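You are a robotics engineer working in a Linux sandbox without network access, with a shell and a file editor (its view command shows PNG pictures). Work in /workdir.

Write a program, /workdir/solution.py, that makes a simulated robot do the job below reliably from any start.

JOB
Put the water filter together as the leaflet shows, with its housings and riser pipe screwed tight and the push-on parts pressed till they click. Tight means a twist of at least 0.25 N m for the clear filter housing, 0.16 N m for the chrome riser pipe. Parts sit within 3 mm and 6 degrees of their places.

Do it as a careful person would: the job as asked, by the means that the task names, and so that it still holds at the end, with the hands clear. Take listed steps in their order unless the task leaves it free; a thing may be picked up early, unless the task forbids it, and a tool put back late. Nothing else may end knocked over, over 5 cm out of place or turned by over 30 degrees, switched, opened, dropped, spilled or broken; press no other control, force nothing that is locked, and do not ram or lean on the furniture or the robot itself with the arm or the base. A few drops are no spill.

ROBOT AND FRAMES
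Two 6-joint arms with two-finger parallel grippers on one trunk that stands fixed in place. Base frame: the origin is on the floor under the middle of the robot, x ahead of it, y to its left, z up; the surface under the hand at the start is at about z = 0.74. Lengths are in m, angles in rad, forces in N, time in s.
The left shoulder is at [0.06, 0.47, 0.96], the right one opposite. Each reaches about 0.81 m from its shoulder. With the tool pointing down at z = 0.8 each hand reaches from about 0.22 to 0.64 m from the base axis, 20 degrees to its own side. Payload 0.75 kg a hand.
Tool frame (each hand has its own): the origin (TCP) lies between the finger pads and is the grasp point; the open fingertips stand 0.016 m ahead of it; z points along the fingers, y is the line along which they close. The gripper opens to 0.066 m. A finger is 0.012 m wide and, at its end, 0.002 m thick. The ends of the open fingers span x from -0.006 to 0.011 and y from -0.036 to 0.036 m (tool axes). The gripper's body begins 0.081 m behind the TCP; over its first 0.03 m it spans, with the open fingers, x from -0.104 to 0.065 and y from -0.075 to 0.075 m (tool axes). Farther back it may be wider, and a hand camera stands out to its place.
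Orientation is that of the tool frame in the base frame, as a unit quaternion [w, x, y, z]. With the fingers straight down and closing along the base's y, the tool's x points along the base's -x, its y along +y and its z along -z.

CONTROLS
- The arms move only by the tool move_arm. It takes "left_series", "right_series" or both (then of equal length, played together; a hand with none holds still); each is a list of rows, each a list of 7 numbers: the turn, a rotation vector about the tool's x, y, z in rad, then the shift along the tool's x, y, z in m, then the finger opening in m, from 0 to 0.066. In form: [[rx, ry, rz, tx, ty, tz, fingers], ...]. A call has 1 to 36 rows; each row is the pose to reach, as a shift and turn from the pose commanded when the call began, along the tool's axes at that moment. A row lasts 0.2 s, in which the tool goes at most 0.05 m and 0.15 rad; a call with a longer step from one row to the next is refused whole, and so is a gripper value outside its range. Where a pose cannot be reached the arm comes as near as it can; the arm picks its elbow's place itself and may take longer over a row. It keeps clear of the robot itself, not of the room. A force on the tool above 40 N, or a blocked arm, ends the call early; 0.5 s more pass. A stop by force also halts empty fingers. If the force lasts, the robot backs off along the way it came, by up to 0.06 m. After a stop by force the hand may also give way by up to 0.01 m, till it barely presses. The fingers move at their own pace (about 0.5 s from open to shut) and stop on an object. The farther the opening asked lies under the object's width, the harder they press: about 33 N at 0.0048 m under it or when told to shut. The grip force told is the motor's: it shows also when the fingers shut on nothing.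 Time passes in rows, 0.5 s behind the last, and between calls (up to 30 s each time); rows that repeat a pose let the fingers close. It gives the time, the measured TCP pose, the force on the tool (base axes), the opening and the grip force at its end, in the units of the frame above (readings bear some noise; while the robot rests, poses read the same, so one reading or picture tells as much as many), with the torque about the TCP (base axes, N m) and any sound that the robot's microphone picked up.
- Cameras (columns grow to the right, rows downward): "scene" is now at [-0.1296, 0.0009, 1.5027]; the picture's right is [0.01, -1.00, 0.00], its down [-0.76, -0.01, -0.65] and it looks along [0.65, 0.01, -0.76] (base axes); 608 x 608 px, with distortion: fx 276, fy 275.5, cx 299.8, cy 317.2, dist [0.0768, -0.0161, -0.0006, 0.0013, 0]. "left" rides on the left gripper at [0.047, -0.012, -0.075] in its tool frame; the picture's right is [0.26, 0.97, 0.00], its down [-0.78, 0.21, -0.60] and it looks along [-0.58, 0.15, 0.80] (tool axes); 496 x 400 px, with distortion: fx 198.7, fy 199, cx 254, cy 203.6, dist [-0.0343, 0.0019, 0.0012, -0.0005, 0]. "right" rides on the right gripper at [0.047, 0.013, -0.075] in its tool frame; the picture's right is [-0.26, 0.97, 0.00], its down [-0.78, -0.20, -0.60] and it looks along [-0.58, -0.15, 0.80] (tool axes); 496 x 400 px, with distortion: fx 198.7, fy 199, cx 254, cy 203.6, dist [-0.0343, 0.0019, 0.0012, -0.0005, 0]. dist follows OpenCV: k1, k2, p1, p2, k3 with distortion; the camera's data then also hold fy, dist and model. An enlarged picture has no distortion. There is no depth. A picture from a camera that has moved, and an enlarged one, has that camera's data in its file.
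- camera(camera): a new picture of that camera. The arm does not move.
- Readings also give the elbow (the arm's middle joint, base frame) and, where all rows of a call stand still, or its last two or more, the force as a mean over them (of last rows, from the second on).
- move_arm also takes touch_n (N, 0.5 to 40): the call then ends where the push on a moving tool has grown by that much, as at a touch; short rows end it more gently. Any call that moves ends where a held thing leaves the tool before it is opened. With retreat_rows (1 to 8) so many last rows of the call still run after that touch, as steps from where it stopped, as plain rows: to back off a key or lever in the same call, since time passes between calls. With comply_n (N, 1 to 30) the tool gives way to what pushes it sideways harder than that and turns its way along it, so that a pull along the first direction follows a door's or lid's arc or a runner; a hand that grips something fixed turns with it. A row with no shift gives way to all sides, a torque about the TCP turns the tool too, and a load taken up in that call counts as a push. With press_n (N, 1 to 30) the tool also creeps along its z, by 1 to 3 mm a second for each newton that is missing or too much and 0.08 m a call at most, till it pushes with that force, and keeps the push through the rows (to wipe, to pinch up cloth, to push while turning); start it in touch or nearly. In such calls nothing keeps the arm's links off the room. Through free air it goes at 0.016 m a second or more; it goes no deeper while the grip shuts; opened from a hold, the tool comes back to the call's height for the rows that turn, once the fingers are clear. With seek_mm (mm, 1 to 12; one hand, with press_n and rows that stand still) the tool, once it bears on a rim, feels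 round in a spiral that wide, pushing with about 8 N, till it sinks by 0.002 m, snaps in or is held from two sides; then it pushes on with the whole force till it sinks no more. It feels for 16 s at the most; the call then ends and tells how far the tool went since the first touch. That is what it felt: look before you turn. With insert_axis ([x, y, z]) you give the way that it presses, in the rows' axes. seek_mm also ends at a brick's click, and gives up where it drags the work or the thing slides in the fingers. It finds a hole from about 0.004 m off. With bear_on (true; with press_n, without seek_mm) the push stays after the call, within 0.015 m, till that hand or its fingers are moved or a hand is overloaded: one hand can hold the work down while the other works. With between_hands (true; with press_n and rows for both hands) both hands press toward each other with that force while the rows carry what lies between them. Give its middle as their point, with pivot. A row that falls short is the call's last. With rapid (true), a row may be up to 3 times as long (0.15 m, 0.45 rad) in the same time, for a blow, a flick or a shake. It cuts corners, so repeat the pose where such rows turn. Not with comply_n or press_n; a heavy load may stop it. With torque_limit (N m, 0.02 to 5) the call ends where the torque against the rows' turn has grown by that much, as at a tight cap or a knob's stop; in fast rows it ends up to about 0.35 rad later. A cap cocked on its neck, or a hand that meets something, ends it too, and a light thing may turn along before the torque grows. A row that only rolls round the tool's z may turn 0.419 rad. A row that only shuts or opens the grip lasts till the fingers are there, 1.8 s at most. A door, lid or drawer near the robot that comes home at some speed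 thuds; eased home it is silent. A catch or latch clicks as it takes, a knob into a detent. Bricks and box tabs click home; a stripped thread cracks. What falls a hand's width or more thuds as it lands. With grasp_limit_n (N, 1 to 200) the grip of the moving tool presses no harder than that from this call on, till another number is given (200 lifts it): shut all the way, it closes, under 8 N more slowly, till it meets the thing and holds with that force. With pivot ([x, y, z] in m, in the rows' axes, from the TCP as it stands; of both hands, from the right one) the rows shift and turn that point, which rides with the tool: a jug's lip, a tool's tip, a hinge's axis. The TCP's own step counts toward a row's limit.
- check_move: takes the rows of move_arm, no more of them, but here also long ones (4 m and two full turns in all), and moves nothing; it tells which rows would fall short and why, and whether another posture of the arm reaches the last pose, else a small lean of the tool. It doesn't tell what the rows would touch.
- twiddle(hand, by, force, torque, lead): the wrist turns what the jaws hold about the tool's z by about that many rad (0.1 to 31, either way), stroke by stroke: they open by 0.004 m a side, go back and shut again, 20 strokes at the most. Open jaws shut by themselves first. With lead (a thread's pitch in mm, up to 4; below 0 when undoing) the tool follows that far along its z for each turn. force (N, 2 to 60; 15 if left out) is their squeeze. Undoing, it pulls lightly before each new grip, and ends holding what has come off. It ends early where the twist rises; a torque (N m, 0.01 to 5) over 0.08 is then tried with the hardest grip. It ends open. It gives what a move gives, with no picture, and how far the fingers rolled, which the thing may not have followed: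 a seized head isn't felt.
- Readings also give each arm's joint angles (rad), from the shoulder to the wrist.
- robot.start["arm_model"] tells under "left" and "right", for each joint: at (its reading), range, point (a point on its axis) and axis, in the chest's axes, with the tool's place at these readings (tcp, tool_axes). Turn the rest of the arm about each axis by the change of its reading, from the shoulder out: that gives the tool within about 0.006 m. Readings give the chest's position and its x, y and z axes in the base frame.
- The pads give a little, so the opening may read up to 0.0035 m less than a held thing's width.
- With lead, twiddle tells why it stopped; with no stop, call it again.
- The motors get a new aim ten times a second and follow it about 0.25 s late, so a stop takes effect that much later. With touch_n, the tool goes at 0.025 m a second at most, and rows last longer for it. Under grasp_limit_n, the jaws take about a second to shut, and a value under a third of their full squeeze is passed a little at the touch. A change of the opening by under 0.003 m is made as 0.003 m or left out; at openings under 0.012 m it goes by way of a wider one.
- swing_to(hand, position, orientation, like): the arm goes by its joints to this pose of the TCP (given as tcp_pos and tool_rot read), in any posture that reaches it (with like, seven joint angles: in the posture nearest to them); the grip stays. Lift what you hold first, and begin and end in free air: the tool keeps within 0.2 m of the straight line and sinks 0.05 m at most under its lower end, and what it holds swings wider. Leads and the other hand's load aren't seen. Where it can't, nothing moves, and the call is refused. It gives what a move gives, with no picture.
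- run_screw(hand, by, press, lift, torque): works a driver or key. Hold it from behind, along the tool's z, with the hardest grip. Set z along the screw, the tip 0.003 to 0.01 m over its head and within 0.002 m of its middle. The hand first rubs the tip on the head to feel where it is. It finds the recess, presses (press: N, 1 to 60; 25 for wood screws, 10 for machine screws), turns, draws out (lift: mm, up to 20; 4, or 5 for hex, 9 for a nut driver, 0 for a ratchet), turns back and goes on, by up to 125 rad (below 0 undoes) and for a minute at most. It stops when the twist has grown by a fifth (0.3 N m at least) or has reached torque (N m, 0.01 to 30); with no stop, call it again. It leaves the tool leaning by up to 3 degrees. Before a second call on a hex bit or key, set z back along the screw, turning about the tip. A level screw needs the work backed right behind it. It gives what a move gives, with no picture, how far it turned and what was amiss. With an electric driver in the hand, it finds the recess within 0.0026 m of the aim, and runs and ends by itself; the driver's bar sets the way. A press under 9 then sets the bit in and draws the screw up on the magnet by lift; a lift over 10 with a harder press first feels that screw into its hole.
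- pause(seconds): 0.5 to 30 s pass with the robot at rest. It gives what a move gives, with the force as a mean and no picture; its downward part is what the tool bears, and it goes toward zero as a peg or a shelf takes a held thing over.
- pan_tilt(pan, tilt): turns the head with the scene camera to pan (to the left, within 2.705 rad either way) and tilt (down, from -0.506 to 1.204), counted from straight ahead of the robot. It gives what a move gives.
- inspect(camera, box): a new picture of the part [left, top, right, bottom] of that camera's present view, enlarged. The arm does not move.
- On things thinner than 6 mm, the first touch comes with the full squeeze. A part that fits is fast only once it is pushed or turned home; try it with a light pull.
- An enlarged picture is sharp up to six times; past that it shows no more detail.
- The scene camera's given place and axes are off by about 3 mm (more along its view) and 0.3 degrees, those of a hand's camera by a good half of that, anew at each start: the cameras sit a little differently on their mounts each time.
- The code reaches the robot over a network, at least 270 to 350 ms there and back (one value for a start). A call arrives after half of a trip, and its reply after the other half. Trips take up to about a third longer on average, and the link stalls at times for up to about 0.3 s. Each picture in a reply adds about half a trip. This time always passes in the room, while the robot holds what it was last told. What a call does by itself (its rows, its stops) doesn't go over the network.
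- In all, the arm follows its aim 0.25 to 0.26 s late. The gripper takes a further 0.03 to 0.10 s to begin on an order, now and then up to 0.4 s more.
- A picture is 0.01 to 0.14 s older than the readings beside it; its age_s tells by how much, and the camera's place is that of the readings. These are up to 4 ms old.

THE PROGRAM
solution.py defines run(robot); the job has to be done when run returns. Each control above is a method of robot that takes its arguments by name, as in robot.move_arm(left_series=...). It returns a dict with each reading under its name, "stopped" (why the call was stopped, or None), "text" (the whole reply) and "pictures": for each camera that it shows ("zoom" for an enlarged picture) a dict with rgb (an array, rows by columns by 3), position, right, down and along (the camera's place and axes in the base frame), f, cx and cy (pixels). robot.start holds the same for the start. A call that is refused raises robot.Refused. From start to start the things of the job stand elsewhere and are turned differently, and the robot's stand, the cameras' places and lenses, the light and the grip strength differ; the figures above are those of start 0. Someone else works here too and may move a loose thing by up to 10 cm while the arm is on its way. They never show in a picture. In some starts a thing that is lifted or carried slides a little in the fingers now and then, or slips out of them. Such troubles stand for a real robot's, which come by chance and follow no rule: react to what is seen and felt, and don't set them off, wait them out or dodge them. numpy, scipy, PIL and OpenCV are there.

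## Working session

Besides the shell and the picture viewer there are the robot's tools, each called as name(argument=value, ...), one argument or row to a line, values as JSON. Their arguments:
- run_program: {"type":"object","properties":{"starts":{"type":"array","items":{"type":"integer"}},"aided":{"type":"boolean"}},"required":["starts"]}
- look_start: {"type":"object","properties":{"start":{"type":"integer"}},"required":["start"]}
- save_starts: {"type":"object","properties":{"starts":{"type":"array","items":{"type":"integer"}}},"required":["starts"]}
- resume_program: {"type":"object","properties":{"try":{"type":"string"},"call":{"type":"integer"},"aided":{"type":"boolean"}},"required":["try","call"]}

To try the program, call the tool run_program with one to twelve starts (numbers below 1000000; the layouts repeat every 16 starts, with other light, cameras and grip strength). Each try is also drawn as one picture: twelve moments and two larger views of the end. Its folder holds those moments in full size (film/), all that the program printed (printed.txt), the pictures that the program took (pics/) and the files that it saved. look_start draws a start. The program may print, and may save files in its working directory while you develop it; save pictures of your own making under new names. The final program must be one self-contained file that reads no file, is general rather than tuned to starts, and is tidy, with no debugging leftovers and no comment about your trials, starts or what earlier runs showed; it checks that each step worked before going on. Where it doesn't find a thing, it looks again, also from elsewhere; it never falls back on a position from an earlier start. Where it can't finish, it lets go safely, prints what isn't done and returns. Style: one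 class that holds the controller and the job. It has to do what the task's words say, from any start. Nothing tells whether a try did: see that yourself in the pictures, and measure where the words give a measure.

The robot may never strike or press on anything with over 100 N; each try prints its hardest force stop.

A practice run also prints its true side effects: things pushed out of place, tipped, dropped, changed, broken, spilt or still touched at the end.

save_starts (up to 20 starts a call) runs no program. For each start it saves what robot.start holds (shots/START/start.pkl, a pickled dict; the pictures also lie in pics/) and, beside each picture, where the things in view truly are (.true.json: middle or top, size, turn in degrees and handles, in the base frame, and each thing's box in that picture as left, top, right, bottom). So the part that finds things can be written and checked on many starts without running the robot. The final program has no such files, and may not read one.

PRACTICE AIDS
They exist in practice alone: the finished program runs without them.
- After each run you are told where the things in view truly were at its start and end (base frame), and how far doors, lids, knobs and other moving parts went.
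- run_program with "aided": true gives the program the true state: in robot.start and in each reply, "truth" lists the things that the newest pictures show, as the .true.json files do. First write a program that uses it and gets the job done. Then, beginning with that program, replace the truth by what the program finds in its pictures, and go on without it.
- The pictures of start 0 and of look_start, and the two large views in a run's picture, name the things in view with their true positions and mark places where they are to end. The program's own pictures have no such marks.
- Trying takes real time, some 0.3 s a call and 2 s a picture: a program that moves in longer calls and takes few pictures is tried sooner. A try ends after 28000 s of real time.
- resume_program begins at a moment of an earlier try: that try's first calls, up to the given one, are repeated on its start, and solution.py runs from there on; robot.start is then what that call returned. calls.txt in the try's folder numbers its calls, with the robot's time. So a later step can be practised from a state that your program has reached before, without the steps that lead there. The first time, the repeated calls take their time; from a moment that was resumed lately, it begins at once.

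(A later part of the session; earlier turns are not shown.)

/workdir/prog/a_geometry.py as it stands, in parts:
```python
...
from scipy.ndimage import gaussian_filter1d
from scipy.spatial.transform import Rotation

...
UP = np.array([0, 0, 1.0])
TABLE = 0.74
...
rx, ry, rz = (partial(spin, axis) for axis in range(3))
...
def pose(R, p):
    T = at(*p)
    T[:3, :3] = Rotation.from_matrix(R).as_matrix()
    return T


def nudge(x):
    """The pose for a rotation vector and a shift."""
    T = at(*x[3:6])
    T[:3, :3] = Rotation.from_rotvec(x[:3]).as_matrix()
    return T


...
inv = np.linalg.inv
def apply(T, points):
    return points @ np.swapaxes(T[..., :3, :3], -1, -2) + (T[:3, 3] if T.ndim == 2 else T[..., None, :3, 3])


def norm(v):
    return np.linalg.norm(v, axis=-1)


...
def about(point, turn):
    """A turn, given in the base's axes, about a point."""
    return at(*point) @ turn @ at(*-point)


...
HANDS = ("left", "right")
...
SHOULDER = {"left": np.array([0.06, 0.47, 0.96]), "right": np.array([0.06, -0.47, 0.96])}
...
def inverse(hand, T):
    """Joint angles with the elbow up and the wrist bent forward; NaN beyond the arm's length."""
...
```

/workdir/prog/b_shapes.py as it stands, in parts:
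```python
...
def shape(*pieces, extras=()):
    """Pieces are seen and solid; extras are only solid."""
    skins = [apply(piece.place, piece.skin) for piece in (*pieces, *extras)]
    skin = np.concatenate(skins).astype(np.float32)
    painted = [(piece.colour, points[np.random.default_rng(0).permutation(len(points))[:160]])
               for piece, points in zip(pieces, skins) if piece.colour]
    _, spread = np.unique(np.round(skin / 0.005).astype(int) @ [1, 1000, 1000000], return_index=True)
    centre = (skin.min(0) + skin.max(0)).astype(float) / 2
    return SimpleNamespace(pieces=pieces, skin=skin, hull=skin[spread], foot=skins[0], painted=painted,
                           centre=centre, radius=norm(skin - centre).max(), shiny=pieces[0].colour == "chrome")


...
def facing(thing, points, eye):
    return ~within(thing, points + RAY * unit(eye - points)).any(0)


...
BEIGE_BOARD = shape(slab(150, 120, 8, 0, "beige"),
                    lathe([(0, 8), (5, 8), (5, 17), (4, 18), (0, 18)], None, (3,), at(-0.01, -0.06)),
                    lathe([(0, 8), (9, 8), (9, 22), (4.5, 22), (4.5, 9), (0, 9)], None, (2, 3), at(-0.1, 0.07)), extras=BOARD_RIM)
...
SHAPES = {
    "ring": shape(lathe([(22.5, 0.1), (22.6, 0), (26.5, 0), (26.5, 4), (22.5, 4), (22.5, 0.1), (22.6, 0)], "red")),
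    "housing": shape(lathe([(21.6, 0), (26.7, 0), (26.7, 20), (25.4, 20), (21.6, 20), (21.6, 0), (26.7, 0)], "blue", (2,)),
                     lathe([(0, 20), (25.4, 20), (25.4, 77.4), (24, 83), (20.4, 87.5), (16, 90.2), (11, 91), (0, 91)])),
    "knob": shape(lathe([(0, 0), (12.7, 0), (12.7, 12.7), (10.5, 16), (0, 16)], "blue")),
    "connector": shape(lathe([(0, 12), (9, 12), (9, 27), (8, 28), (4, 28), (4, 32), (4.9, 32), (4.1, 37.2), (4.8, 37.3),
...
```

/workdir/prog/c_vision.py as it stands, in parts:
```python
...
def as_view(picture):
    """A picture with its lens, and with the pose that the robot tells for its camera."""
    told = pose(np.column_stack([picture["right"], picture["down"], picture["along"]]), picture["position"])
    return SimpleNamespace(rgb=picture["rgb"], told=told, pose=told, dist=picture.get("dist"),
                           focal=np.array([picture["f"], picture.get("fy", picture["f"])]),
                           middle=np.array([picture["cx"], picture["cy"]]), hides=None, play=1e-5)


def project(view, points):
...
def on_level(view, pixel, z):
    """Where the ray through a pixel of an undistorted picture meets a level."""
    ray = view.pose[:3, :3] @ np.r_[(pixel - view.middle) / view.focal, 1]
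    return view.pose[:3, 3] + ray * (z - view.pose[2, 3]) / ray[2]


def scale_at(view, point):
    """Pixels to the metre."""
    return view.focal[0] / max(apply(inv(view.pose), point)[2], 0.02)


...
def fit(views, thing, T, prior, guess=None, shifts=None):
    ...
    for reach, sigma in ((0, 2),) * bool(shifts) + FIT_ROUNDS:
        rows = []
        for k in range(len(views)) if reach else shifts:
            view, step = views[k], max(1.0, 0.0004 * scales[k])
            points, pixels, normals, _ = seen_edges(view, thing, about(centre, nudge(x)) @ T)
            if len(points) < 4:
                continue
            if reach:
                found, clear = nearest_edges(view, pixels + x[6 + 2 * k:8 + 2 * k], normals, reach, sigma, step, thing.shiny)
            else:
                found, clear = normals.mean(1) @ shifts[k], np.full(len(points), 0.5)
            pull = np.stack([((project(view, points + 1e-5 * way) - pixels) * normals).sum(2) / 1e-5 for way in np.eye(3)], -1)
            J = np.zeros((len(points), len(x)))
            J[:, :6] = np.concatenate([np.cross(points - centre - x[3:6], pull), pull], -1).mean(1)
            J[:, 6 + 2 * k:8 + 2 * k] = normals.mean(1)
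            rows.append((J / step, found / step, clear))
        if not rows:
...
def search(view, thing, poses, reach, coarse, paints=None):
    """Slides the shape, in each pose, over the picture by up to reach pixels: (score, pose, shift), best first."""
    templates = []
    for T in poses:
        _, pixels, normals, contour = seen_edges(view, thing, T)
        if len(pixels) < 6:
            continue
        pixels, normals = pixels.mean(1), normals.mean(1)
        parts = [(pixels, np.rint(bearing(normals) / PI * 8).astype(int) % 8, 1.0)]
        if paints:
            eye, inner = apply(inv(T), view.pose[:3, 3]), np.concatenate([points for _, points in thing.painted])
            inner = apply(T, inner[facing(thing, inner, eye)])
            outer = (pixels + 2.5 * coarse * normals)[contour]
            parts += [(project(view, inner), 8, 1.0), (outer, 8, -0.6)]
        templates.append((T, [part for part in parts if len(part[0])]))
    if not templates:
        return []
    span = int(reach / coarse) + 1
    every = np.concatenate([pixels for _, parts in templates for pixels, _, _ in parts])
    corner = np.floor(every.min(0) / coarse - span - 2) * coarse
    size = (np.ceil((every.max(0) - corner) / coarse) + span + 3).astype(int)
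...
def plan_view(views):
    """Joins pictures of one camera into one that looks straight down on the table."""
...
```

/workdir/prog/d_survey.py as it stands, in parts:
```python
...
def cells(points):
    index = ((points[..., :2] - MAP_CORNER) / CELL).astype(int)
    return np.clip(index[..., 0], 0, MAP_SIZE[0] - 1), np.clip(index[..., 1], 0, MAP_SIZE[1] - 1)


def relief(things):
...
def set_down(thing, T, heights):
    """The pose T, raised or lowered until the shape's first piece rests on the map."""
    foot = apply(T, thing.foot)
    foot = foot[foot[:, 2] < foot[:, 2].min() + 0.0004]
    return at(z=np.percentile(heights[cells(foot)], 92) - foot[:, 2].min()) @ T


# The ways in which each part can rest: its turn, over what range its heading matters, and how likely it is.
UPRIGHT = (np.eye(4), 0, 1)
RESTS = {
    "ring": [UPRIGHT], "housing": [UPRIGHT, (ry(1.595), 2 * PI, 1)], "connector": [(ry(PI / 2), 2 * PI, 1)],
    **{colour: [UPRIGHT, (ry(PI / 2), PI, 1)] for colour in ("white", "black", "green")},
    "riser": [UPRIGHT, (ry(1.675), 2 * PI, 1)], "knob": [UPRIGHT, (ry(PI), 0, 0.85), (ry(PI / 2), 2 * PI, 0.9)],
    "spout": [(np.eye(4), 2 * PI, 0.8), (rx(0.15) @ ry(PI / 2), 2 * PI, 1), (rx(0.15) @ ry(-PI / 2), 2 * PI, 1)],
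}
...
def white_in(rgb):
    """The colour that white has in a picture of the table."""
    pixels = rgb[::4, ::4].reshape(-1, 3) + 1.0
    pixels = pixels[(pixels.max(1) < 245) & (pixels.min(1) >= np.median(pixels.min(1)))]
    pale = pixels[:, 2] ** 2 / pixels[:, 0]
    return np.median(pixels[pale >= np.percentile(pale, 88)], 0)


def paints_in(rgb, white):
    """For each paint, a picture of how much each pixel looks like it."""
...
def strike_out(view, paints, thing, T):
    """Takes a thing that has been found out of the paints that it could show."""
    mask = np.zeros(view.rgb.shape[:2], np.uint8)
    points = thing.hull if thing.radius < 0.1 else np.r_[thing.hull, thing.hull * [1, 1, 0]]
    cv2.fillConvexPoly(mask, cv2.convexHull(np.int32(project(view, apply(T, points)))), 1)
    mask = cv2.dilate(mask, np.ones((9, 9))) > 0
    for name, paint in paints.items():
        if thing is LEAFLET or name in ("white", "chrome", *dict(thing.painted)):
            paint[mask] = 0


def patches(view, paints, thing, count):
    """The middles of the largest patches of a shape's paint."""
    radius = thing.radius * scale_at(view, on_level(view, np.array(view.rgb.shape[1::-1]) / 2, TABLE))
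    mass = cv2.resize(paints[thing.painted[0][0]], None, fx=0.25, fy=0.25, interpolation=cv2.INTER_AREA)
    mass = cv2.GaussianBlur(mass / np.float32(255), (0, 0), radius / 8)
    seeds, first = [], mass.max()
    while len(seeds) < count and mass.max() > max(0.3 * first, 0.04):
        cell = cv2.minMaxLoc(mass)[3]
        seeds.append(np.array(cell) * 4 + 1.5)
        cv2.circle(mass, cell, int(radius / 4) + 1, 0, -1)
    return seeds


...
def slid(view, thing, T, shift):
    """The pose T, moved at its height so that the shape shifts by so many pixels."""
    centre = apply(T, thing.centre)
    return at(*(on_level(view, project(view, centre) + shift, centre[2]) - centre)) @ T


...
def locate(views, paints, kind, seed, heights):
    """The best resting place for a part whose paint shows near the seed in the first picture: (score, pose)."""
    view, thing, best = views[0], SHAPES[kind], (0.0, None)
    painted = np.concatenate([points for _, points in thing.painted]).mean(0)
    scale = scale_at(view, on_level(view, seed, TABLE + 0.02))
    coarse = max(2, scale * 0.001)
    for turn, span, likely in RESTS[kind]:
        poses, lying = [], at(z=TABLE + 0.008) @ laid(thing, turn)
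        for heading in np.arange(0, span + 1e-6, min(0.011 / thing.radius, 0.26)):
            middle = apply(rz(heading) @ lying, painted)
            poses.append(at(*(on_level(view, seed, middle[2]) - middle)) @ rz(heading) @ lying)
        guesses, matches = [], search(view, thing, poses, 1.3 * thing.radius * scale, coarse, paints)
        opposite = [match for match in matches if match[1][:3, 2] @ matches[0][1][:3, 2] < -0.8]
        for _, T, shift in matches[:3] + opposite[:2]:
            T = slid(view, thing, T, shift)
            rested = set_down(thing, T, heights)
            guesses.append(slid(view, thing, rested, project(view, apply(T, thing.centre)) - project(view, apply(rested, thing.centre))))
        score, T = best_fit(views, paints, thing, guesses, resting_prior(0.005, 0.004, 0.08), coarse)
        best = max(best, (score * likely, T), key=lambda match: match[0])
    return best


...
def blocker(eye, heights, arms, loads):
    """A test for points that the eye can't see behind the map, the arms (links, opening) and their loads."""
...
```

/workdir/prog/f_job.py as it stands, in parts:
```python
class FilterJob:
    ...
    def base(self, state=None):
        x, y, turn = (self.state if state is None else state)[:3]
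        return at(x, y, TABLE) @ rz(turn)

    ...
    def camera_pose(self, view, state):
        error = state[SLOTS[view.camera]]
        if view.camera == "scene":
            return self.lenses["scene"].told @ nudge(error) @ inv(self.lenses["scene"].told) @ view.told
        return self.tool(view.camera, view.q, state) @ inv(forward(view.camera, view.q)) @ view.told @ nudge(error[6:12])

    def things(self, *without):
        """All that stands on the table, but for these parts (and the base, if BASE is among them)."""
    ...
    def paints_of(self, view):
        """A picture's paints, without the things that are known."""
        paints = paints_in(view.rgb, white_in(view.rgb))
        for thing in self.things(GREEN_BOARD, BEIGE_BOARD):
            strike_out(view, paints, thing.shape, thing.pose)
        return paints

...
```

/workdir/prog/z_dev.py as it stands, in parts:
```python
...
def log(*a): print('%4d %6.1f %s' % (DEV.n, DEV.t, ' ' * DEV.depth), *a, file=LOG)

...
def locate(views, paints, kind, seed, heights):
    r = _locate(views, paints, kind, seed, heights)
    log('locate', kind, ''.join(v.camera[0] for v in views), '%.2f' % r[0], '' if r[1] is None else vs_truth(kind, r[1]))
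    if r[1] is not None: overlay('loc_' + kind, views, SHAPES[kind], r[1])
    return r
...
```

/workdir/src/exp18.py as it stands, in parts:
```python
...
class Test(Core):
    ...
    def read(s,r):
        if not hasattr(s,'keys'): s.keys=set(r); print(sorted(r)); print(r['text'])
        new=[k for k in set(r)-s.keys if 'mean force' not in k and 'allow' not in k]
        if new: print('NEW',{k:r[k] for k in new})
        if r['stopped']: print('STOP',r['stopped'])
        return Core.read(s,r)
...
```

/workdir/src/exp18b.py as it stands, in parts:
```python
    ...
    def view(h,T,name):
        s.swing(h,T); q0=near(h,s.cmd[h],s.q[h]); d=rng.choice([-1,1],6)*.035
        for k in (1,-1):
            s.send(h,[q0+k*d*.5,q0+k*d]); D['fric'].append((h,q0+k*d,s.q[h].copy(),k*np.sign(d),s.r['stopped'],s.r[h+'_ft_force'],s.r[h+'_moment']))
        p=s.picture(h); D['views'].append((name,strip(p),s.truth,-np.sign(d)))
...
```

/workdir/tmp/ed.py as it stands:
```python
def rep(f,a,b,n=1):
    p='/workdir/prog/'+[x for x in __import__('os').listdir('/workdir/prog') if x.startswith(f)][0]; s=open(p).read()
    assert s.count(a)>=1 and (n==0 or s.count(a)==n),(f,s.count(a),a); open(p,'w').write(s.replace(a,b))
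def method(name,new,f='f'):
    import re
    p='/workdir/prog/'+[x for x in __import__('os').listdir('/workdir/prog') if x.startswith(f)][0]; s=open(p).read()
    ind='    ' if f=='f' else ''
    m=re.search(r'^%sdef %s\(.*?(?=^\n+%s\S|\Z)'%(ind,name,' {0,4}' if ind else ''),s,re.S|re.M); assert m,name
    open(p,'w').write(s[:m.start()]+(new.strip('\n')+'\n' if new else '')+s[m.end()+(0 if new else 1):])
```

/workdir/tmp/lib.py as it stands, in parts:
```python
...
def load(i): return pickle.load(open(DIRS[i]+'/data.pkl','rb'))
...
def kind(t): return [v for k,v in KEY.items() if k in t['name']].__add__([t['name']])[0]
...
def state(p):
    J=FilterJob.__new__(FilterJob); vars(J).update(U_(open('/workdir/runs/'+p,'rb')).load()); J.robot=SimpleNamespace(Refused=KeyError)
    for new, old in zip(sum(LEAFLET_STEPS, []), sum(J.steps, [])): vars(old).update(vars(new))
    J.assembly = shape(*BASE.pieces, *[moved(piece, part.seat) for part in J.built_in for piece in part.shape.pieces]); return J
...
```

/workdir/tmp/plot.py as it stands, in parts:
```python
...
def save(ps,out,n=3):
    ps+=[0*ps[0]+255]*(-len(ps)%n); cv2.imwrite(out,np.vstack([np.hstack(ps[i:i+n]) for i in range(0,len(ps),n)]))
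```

View /tmp/m.png

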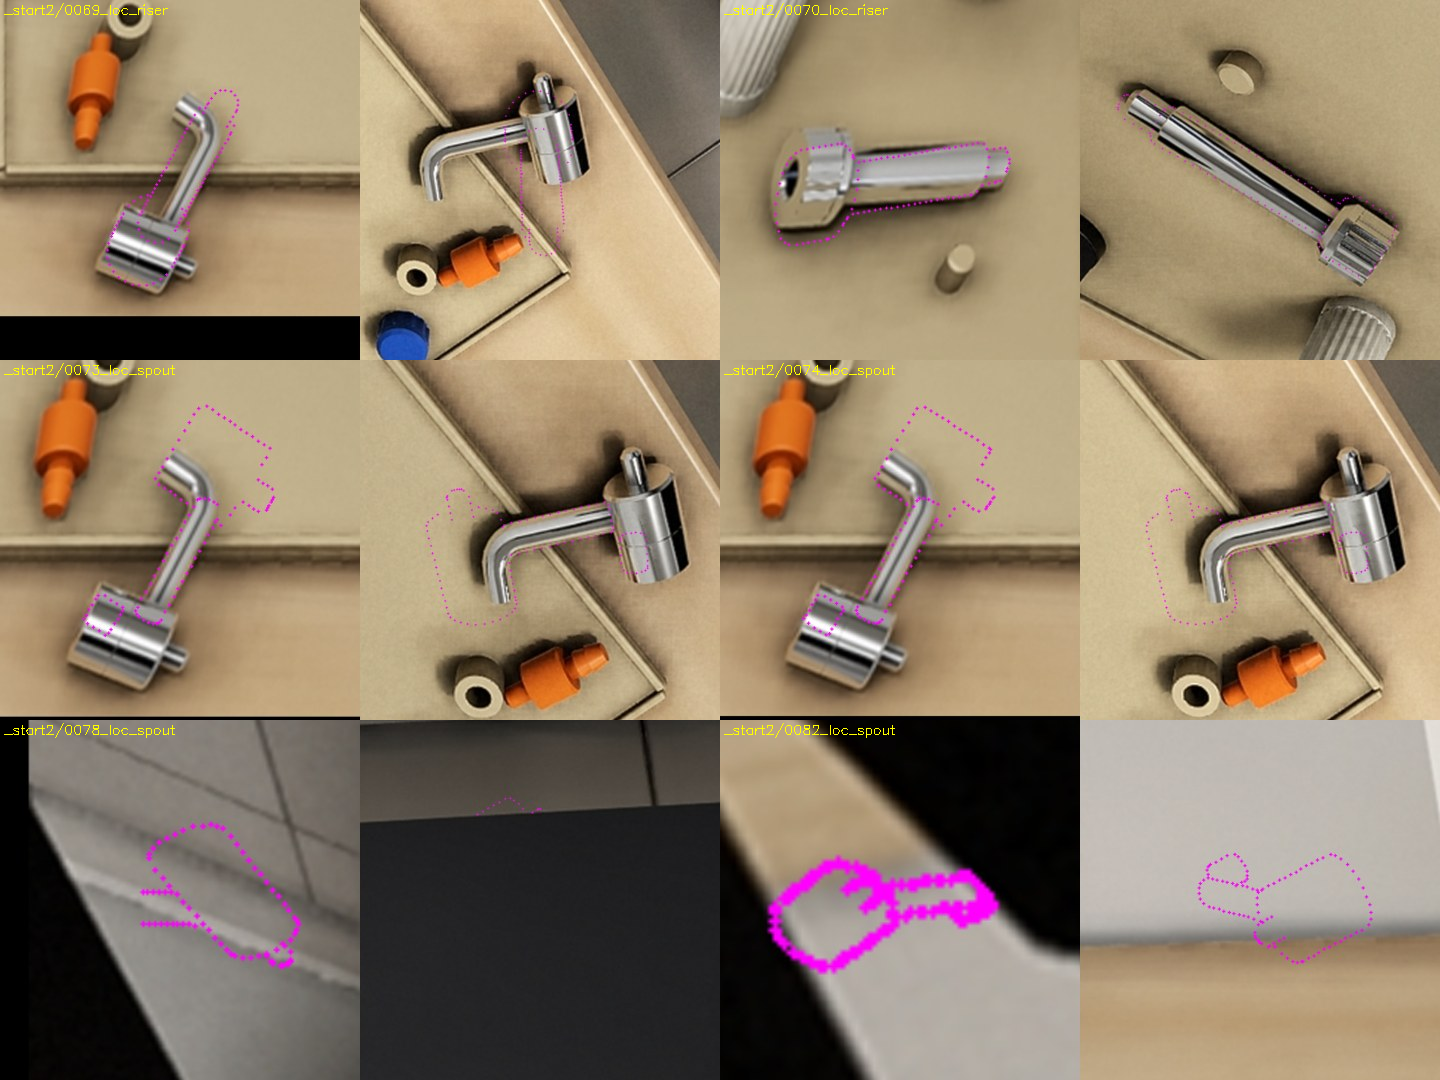

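```bash
cd /workdir; ls runs/040_start2/pics | sed -n 100,125p | tr '\n' ' '; cat runs/040_start2/pics/$(ls runs/040_start2/pics | grep json | sed -n 40p); ls runs/040_start2/; sed -n 44,72p runs/040_start2/calls.txt | awk '{printf "%s:%s ", $1,$4}'; for i in 0 1 2 3 4 5 7 8; do echo -n "$i: "; grep "locate \(spout\|riser\)" runs/040_start$i/log.txt | awk '$1<130' | sed 's/  */ /g; s/locate //; s/tilt.*//' | awk '{$2=""; printf "%s|",$0}' | cut -c1-420; echo; done
```

```text
092_zoom.png 093_zoom.json 093_zoom.png 096_zoom.json 096_zoom.png 097_zoom.json 097_zoom.png 098_zoom.json 098_zoom.png 099_zoom.json 099_zoom.png 101_zoom.json 101_zoom.png 102_zoom.json 102_zoom.png 103_zoom.json 103_zoom.png 106_zoom.json 106_zoom.png 107_zoom.json 107_zoom.png 108_zoom.json 108_zoom.png 133_zoom.json 133_zoom.png 134_zoom.json {"position": [0.3685, 0.4734, 1.016], "right": [0.5537, 0.8194, -0.1483], "down": [0.3531, -0.0697, 0.933], "along": [0.7542, -0.569, -0.3278], "f": 583.1, "cx": 342.0, "cy": 489.9, "age_s": 0.013}calls.txt
film
film.png
log.txt
ov
pics
printed.txt
solution.py
st
44:inspect 45:inspect 46:inspect 47:inspect 48:inspect 49:move_arm 50:inspect 51:inspect 52:move_arm 53:inspect 54:move_arm 55:inspect 56:move_arm 57:inspect 58:move_arm 59:inspect 60:inspect 61:inspect 62:inspect 63:move_arm 64:inspect 65:move_arm 66:inspect 67:inspect 68:move_arm 69:inspect 70:inspect 71:inspect 72:inspect 0: 68  riser sr 1.29 d=[ 1. -3.1 -0.9]|69  riser sr 1.62 d=[-0.1 -1.7 0.7]|71  spout sr 1.63 d=[ 0.7 0.1 -0.9]|

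1: 68  riser sr 1.32 d=[ 0.8 -1.7 -1.9]|69  riser sr 1.24 d=[ 1.2 -2.6 -0.3]|70  riser sr 0.90 d=[ 19.1 -48.3 0.4]|71  riser sr 1.28 d=[ 1.8 -2.1 -0.8]|72  spout sr 1.32 d=[-0.2 -1.1 -1.3]|73  spout sr 1.30 d=[ 0.6 -1.8 -2.5]|74  spout sr 1.36 d=[-0.4 -0.7 -0.9]|

2: 69  riser sr 1.10 d=[-196.5 92.9 25.6]|70  riser sr 1.23 d=[-1.2 -1.8 -1.1]|71  riser sr 1.10 d=[-193. 91.5 23.8]|72  riser sr 1.23 d=[-0.8 -1.7 -1. ]|73  spout sr 1.19 d=[ 9.9 -6.2 0.2]|74  spout sr 1.15 d=[ 8.7 -6.1 1.9]|77  spout ls 0.00|78  spout ls 1.17 d=[-147.6 174.1 -7.4]|79  spout ls 0.00|82  spout ls 1.42 d=[764.1 579.2 -5.9]|83  spout ls 1.69 d=[1983.1 404.1 -3.7]|

3: 64  riser sr 1.70 d=[ 2.8 -2.1 -3. ]|66  spout sr 1.45 d=[-1.5 0.3 0.5]|67  spout sr 1.51 d=[-2.2 -0.4 0.1]|68  spout sr 1.48 d=[-0.5 0.4 -0.2]|

4: 66  riser sr 1.55 d=[ 1.5 -0.8 -3.5]|68  riser sr 0.92 d=[ -30.9 -172.7 -2.9]|69  riser sr 1.56 d=[ 1.5 -0.9 -3.5]|70  riser sr 0.95 d=[ -29.7 -171.5 -4.2]|71  spout sr 1.53 d=[ 1.3 -1.3 -3.7]|72  spout sr 1.67 d=[ 0.4 -0.6 -2.8]|

5: 67  riser sr 1.39 d=[ 1.5 -0. -3.6]|69  riser sr 0.96 d=[-169.9 -112.7 -1.1]|71  riser sr 1.23 d=[ 1.8 0. -2.3]|72  riser sr 1.24 d=[ 1.6 -0.3 -2.3]|74  spout sr 1.49 d=[ 0.4 0.1 -3.3]|75  spout sr 1.50 d=[ 0.6 0.1 -3.4]|88  riser sr 1.31 d=[ 1.8 -0.3 -3.4]|89  riser sr 1.35 d=[ 1.5 0.2 -2.8]|90  riser sr 1.26 d=[ 0.2 0.7 -0.7]|91  riser sr 1.38 d=[ 0.6 0.3 -2.7]|103  riser sr 1.27 d=[ 1.5 -0.2 -2.7]|104  riser sr 1.

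7: 62  riser sr 1.43 d=[ 1.4 -3.1 -2.7]|64  riser sr 1.30 d=[ 0.6 -1.4 -0.8]|65  riser sr 1.31 d=[ 1.4 -2.3 -2. ]|66  riser sr 1.27 d=[ 1.3 -2.6 -2. ]|67  spout sr 1.33 d=[ 0.5 -0.8 -0.5]|68  spout sr 1.37 d=[ 0.9 -0.9 -1. ]|

8: 65  riser sr 1.63 d=[ 2.1 -0.2 -2.4]|67  spout sr 1.27 d=[ 2.6 -0.8 -2.5]|68  spout sr 1.25 d=[ 2.1 -0.4 -1.8]|
```

```bash
cd /workdir; cat >> tmp/lib.py <<'EOF'
import json
def pic(run,n,J,camera=None):
    p='/workdir/runs/%s/pics/%03d_zoom'%(run,n); d=json.load(open(p+'.json')); d['rgb']=np.array(Image.open(p+'.png').convert('RGB')); v=as_view(d)
    v.camera='scene' if v.told[2,3]>1.45 else min(HANDS,key=lambda h:norm(v.told[:3,3]-SHOULDER[h])) if camera is None else camera; v.play=.0015
    if v.camera!='scene': v.q=inverse(v.camera,v.told@inv(J.arms[v.camera].mount))
    v.pose=J.camera_pose(v,J.state); return v
def first_state(run): return state(run+'/st/'+sorted(os.listdir('/workdir/runs/'+run+'/st'))[0])
def plan_of(run,J):
    L=[l.split() for l in open('/workdir/runs/'+run+'/log.txt') if ' large LEAF' in l]; n=int(L[1][0])
    plan=plan_view([pic(run,k,J) for k in range(n-7,n+1)]); paints=paints_in(plan.rgb,white_in(plan.rgb))
    plan.rgb=plan.rgb[:np.flatnonzero(paints["wood"].mean(1) > 80).max() - 22]; plan.camera='scene'; return plan
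EOF
cat > tmp/q4.py <<'EOF'
exec(open('/workdir/tmp/lib.py').read())
out=[]
for i in (0,1,2,5,7,8):
    run='040_start%d'%i; J=first_state(run); plan=plan_of(run,J)
    for p in J.parts:
        if p.kind in('riser','spout'): p.pose=None
    P=J.paints_of(plan); b=[p for p in J.props if p.shape is BEIGE_BOARD][0]; u,v=project(plan,b.pose[:3,3]).astype(int)
    im=np.pad(np.dstack([plan.rgb,P['chrome']]),((0,300),(0,0),(0,0)))[v-130:v+230,u-150:u+210]
    out.append(np.hstack([im[...,:3],np.dstack([im[...,3]]*3)]))
Image.fromarray(np.vstack([np.hstack(out[k:k+2]) for k in (0,2,4)])).save('/tmp/m.png')
EOF
python tmp/q4.py
```

```text
Traceback (most recent call last):
  File "/workdir/tmp/q4.py", line 4, in <module>
    run='040_start%d'%i; J=first_state(run); plan=plan_of(run,J)
                                                  ~~~~~~~^^^^^^^
  File "<string>", line 32, in plan_of
  File "<string>", line 25, in pic
FileNotFoundError: [Errno 2] No such file or directory: '/workdir/runs/040_start0/pics/040_zoom.json'
```

View /tmp/m.png

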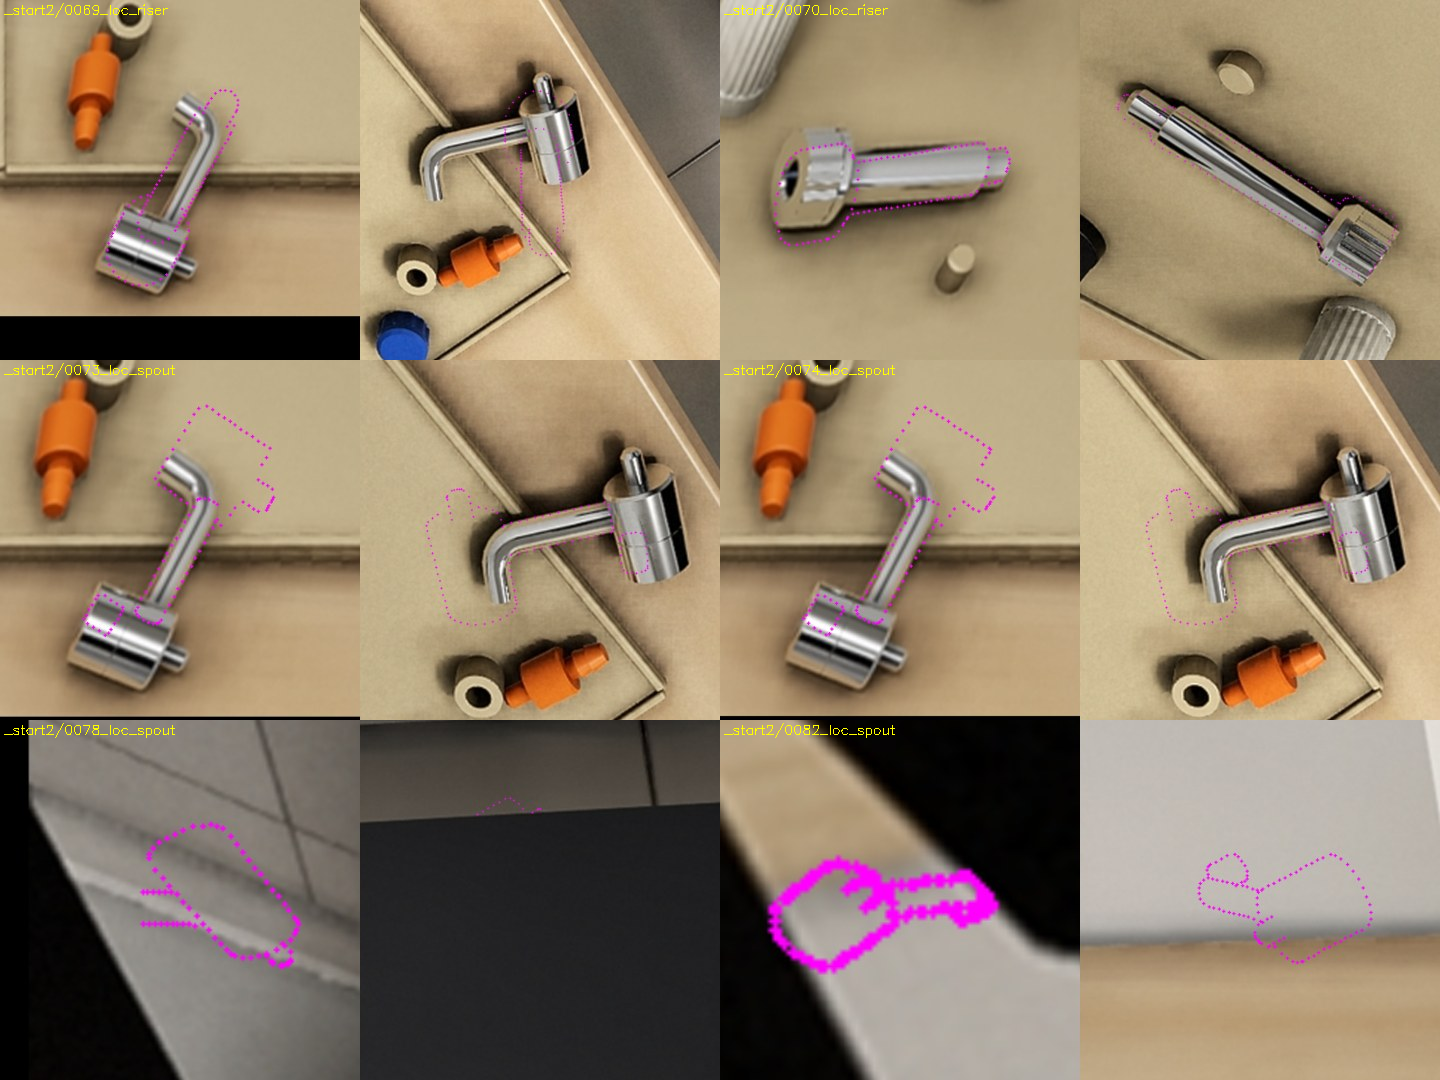

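```bash
cd /workdir; ls runs/040_start0/pics | grep png | head -50 | cut -c1-3 | tr '\n' ' '; echo; awk '$4=="inspect"{printf "%s ",$1}' runs/040_start0/calls.txt | cut -c1-150; grep "large LEAF" runs/040_start0/log.txt
```

```text
000 000 000 006 007 008 010 011 012 013 014 015 019 021 024 027 029 032 037 039 042 045 047 050 052 054 055 056 057 058 059 060 061 063 065 068 070 071 074 075 078 080 082 083 086 087 089 092 093 100 
5 6 7 8 9 10 11 12 13 15 17 19 21 23 25 28 30 32 34 36 38 40 41 42 43 44 45 46 47 48 49 51 53 55 56 58 59 61 63 65 66 68 69 71 73 74 81 82 83 87 88 89
  12    9.2  large LEAF 2.59 (array([694.4, -35.6]), -3)
  47   88.0  large LEAF 2.31 (array([691.7, -36.6]), -3)
```

```bash
cd /workdir; python - <<'EOF'
s=open('tmp/lib.py').read()
s=s.replace("p='/workdir/runs/%s/pics/%03d_zoom'%(run,n);","p=zooms(run)[n];").replace("def pic(","""@lru_cache(None)
def zooms(run):
    F=sorted(glob.glob('/workdir/runs/%s/pics/*_zoom.png'%run),key=lambda f:int(os.path.basename(f).split('_')[0]))
    return dict(zip([int(l.split()[0]) for l in open('/workdir/runs/%s/calls.txt'%run) if 'inspect' in l],[f[:-4] for f in F]))
def pic(""")
open('tmp/lib.py','w').write(s)
EOF
python tmp/q4.py && echo ok
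```

```text
ok
```

View /tmp/m.png

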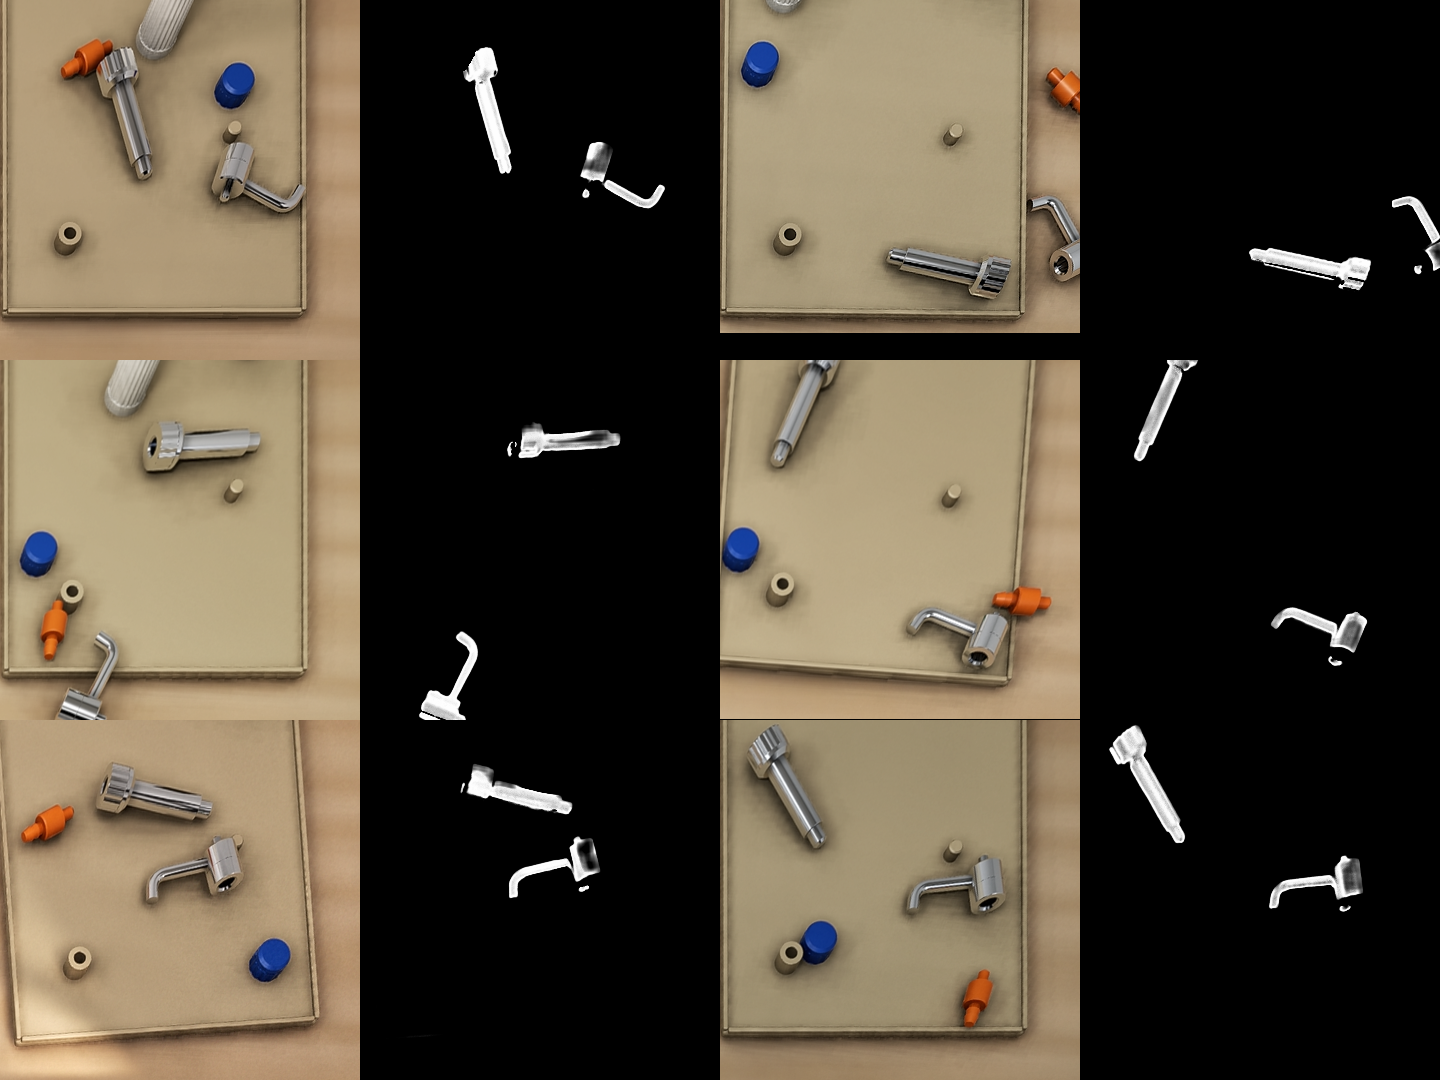

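```bash
cd /workdir; cat > tmp/bench.py <<'EOF'
exec(open('/workdir/tmp/lib.py').read())
KINDS=[a for a in sys.argv[1:] if a in SHAPES] or ['riser','spout']
def truth_of(i):
    D=load(i%16); TR=list(D['truth']); return TR+list({t['name']:t for v in D['views'] for t in v[2] if t['name'] not in [a['name'] for a in TR]}.values())
def cases(run):
    p='/workdir/tmp/b_%s.pkl'%run; J=first_state(run)
    if not os.path.exists(p):
        n0=int([l.split() for l in open('/workdir/runs/'+run+'/log.txt') if ' large LEAF' in l][1][0]); n1=int(sorted(os.listdir('/workdir/runs/'+run+'/st'))[0][:4])
        pickle.dump((plan_of(run,J),[v for v in (pic(run,n,J) for n in zooms(run) if n0<n<=n1) if v.camera!='scene']),open(p,'wb'))
    return (J,*pickle.load(open(p,'rb')))
_bf=best_fit; ALL=[]
def best_fit(*a):
    r=_bf(*a); ALL.append(r); return r
for run in ['040_start%d'%i for i in (0,1,2,3,4,5,7,8)]+[a for a in sys.argv[1:] if '_start' in a]:
    J,plan,views=cases(run); TR=truth_of(int(run.split('start')[1])); e=(J.base()[:3,3]-[t for t in TR if kind(t)=='base'][0]['centre'])*[1,1,0]
    for k in KINDS:
        keep=[(p,p.pose) for p in J.parts]
        for p in J.parts:
            if list(SHAPES).index(p.kind)>=list(SHAPES).index(KINDS[0] if k in('riser','spout') else k): p.pose=None
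        P=J.paints_of(plan); H=relief(J.things()); good=[]; bad=[]; t0=time.process_time()
        for seed in patches(plan,P,SHAPES[k],4):
            pt=on_level(plan,seed,TABLE+.03); v=min(views,key=lambda v:norm(project(v,pt)/v.rgb.shape[1::-1]-.5)+abs(v.rgb.shape[0]/scale_at(v,pt)-2*SHAPES[k].radius-.1))
            v.hides=blocker(v.pose[:3,3],H,[],[]); ALL.clear(); locate([plan,v],P,k,seed,H)
            for (s,T),r in zip(ALL,RESTS[k]):
                if T is None: continue
                t=min([t for t in TR if kind(t)==k],key=lambda t:norm(t['centre']-T[:3,3])); d=apply(T,SHAPES[k].centre)-t['centre']-e
                ok=norm(d)<(.0065 if k in('spout','white','black','green','knob','ring') else .012) and abs(np.degrees(np.arccos(T[2,2]))-t['tilt'])<20
                (good if ok else bad).append((round(s*r[2],2),int(norm(d)*1000)))
        print(run[-6:],k[:5],'good',*['%.2f/%d'%g for g in sorted(good)[::-1][:3]],' bad',*['%.2f/%d'%g for g in sorted(bad)[::-1][:2]],'%.1fs'%(time.process_time()-t0),end=' || ' if k!=KINDS[-1] else '\n',flush=True)
        for p,T in keep: p.pose=T
EOF
python tmp/bench.py
```

```text
start0 riser good 1.68/1 1.35/2 1.30/3  bad 0.88/58 0.87/124 1.0s || start0 spout good 1.64/1 0.96/4  bad 1.13/124 1.12/122 2.9s
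start1 riser good 1.43/3 1.28/2 1.23/2  bad 0.90/52 0.85/48 1.0s || start1 spout good 1.45/1 1.14/3  bad 1.09/99 1.08/86 2.9s
start2 riser good 1.22/2 1.18/2  bad 1.12/219 1.10/215 1.0s || start2 spout good  bad 1.20/10 1.18/9 2.9s
start3 riser good 1.71/4 1.70/4 1.68/4  bad 0.95/211 0.86/34 1.0s || start3 spout good 1.45/1 1.01/5  bad 1.15/195 1.13/194 2.9s
start4 riser good 1.60/4 1.57/3  bad 0.99/174 0.94/174 1.0s || start4 spout good 1.66/3 1.52/4 1.10/5  bad 1.19/162 1.18/162 2.8s
start5 riser good 1.54/2 1.36/4 1.22/3  bad 1.11/48 1.09/41 1.0s || start5 spout good 1.48/3 1.29/2 0.95/5  bad 1.05/207 1.03/225 2.8s
start7 riser good 1.41/4 1.34/3 1.29/3  bad 0.72/76 0.71/77 1.0s || start7 spout good 1.39/3 1.39/2 1.33/1  bad 1.13/72 1.13/70 2.8s
start8 riser good 1.56/5 1.54/5 1.54/5  bad 0.84/138 0.80/50 1.0s || start8 spout good 1.27/3 1.27/1 0.92/5  bad 1.18/157 1.16/156 2.8s
```

```bash
cd /workdir; cat > tmp/p1.py <<'EOF'
exec(open('tmp/ed.py').read())
rep('b','''    painted = [(piece.colour, points[np.random.default_rng(0).permutation(len(points))[:160]])
               for piece, points in zip(pieces, skins) if piece.colour]
''','''    painted = np.concatenate([points for piece, points in zip(pieces, skins) if piece.colour])
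''')
rep('b','''foot=skins[0], painted=painted,
                           centre=centre, radius=norm(skin - centre).max(), shiny=pieces[0].colour == "chrome")''','''foot=skins[0], colour=pieces[0].colour,
                           painted=np.random.default_rng(0).permutation(painted)[:240], centre=centre,
                           radius=norm(skin - centre).max())''')
rep('c','thing.shiny)','thing.colour == "chrome")')
rep('c','''            eye, inner = apply(inv(T), view.pose[:3, 3]), np.concatenate([points for _, points in thing.painted])
            inner = apply(T, inner[facing(thing, inner, eye)])
''','''            inner = apply(T, thing.painted[facing(thing, thing.painted, apply(inv(T), view.pose[:3, 3]))])
''')
rep('c','thing.painted[0][0]','thing.colour')
rep('d','thing.painted[0][0]','thing.colour')
rep('d','*dict(thing.painted)','thing.colour')
rep('d','''    painted = np.concatenate([points for _, points in thing.painted]).mean(0)
''','')
rep('d','apply(rz(heading) @ lying, painted)','apply(rz(heading) @ lying, thing.painted.mean(0))')
method('best_fit','''
def unexplained(view, paint, thing, T):
    """The share of the patches of paint under a shape that it doesn't cover."""
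    scale, pixels = scale_at(view, apply(T, thing.centre)), project(view, apply(T, thing.skin))
    size, corner = int(4 * thing.radius * scale), pixels.mean(0) - 2 * thing.radius * scale
    paint = cv2.warpAffine(paint, np.c_[np.eye(2), -corner], (size, size))
    covered, brush = np.zeros_like(paint), np.ones((int(0.002 * scale) * 2 + 1,) * 2)
    covered[tuple(np.clip(pixels - corner, 0, size - 1).astype(int).T[::-1])] = 1
    covered = cv2.dilate(covered, brush) > 0
    _, labels = cv2.connectedComponents(cv2.dilate(np.uint8(paint > 100), brush))
    touched = np.isin(labels, labels[covered]) & (paint > 100)
    return (touched & ~covered).sum() / (touched.sum() + 1)


def best_fit(views, paints, thing, poses, prior, coarse):
    """Of these first guesses, the one that comes to match the pictures best: (score, pose)."""
    best = (0.0, None)
    for result in (fit(views, thing, T, prior) for T in poses):
        for match, T, shift in search(views[0], thing, [result.pose], coarse, coarse, paints):
            if thing.radius < 0.1:
                match -= unexplained(views[0], paints[thing.colour], thing, slid(views[0], thing, T, shift))
            best = max(best, (match + 2 * result.quality, T), key=lambda match: match[0])
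    return best
''','d')
rep('d','''# The ways in which each''','''def toppled(thing, T, heights):
    """The pose T, tipped a little and lowered until the shape's weight can sink no farther on the map."""
    centre, points = apply(T, thing.skin.mean(0)), apply(T, thing.skin)
    points = points[points[:, 2] < heights[cells(points)] + 0.015]
    lifts = np.c_[np.cross(points - centre, UP)[:, :2], np.ones(len(points))]
    sunk = linprog([0, 0, 1], -lifts, points[:, 2] - heights[cells(points)], bounds=[(-0.35, 0.35)] * 2 + [(None, None)])
    return about(centre, nudge(np.r_[sunk.x[:2], 0, 0, 0, sunk.x[2]])) @ T if sunk.success else T


# The ways in which each''')
rep('a','from scipy.spatial','from scipy.optimize import linprog\nfrom scipy.spatial')
rep('d','''            rested = set_down(thing, T, heights)
            guesses.append(slid(view, thing, rested, project(view, apply(T, thing.centre)) - project(view, apply(rested, thing.centre))))
''','''            level = set_down(thing, T, heights)
            uneven = np.ptp(heights[cells(apply(level, thing.hull))]) > 0.002
            for U in [level, toppled(thing, level, heights)] if uneven else [level]:
                guesses.append(slid(view, thing, U, project(view, apply(T, thing.centre)) - project(view, apply(U, thing.centre))))
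''')
EOF
python tmp/p1.py; python tmp/bench.py
```

```text
start0 riser good 1.81/1 1.62/1 1.33/2  bad 0.88/124 0.34/55 1.3s || start0 spout good 1.55/1 0.80/4  bad 1.09/122 1.08/122 2.9s
start1 riser good 1.42/3 1.38/2 1.36/2  bad 0.94/101 0.28/46 1.2s || start1 spout good 1.33/2 1.32/2  bad 0.89/10 0.88/96 3.0s
start2 riser good 1.31/3 1.22/3  bad 1.12/224 1.05/197 1.2s || start2 spout good 1.13/5 1.12/5 0.98/6  bad 0.95/198 0.88/6 3.1s
start3 riser good 1.76/1 1.68/4 1.67/4  bad 0.85/210 0.48/35 1.3s || start3 spout good 1.39/1 0.86/2  bad 0.96/193 0.95/193 3.1s
start4 riser good 1.58/4 1.56/3  bad 0.85/176 0.84/176 1.5s || start4 spout good 1.64/2 1.59/2 0.84/5  bad 1.16/162 1.07/162 3.4s
start5 riser good 1.47/2 1.33/4 1.25/3  bad 1.08/38 1.04/47 1.0s || start5 spout good 1.48/3 1.47/3 0.91/6  bad 1.00/205 0.92/208 2.7s
start7 riser good 1.45/2 1.33/3 1.32/4  bad 0.07/44 0.04/44 0.9s || start7 spout good 1.34/3 1.33/3 1.33/1  bad 1.12/8 0.89/7 2.4s
start8 riser good 1.60/4 1.57/3 1.55/4  bad 0.90/139 0.32/163 1.0s || start8 spout good 1.22/2 1.20/3  bad 1.03/157 0.96/157 2.5s
```

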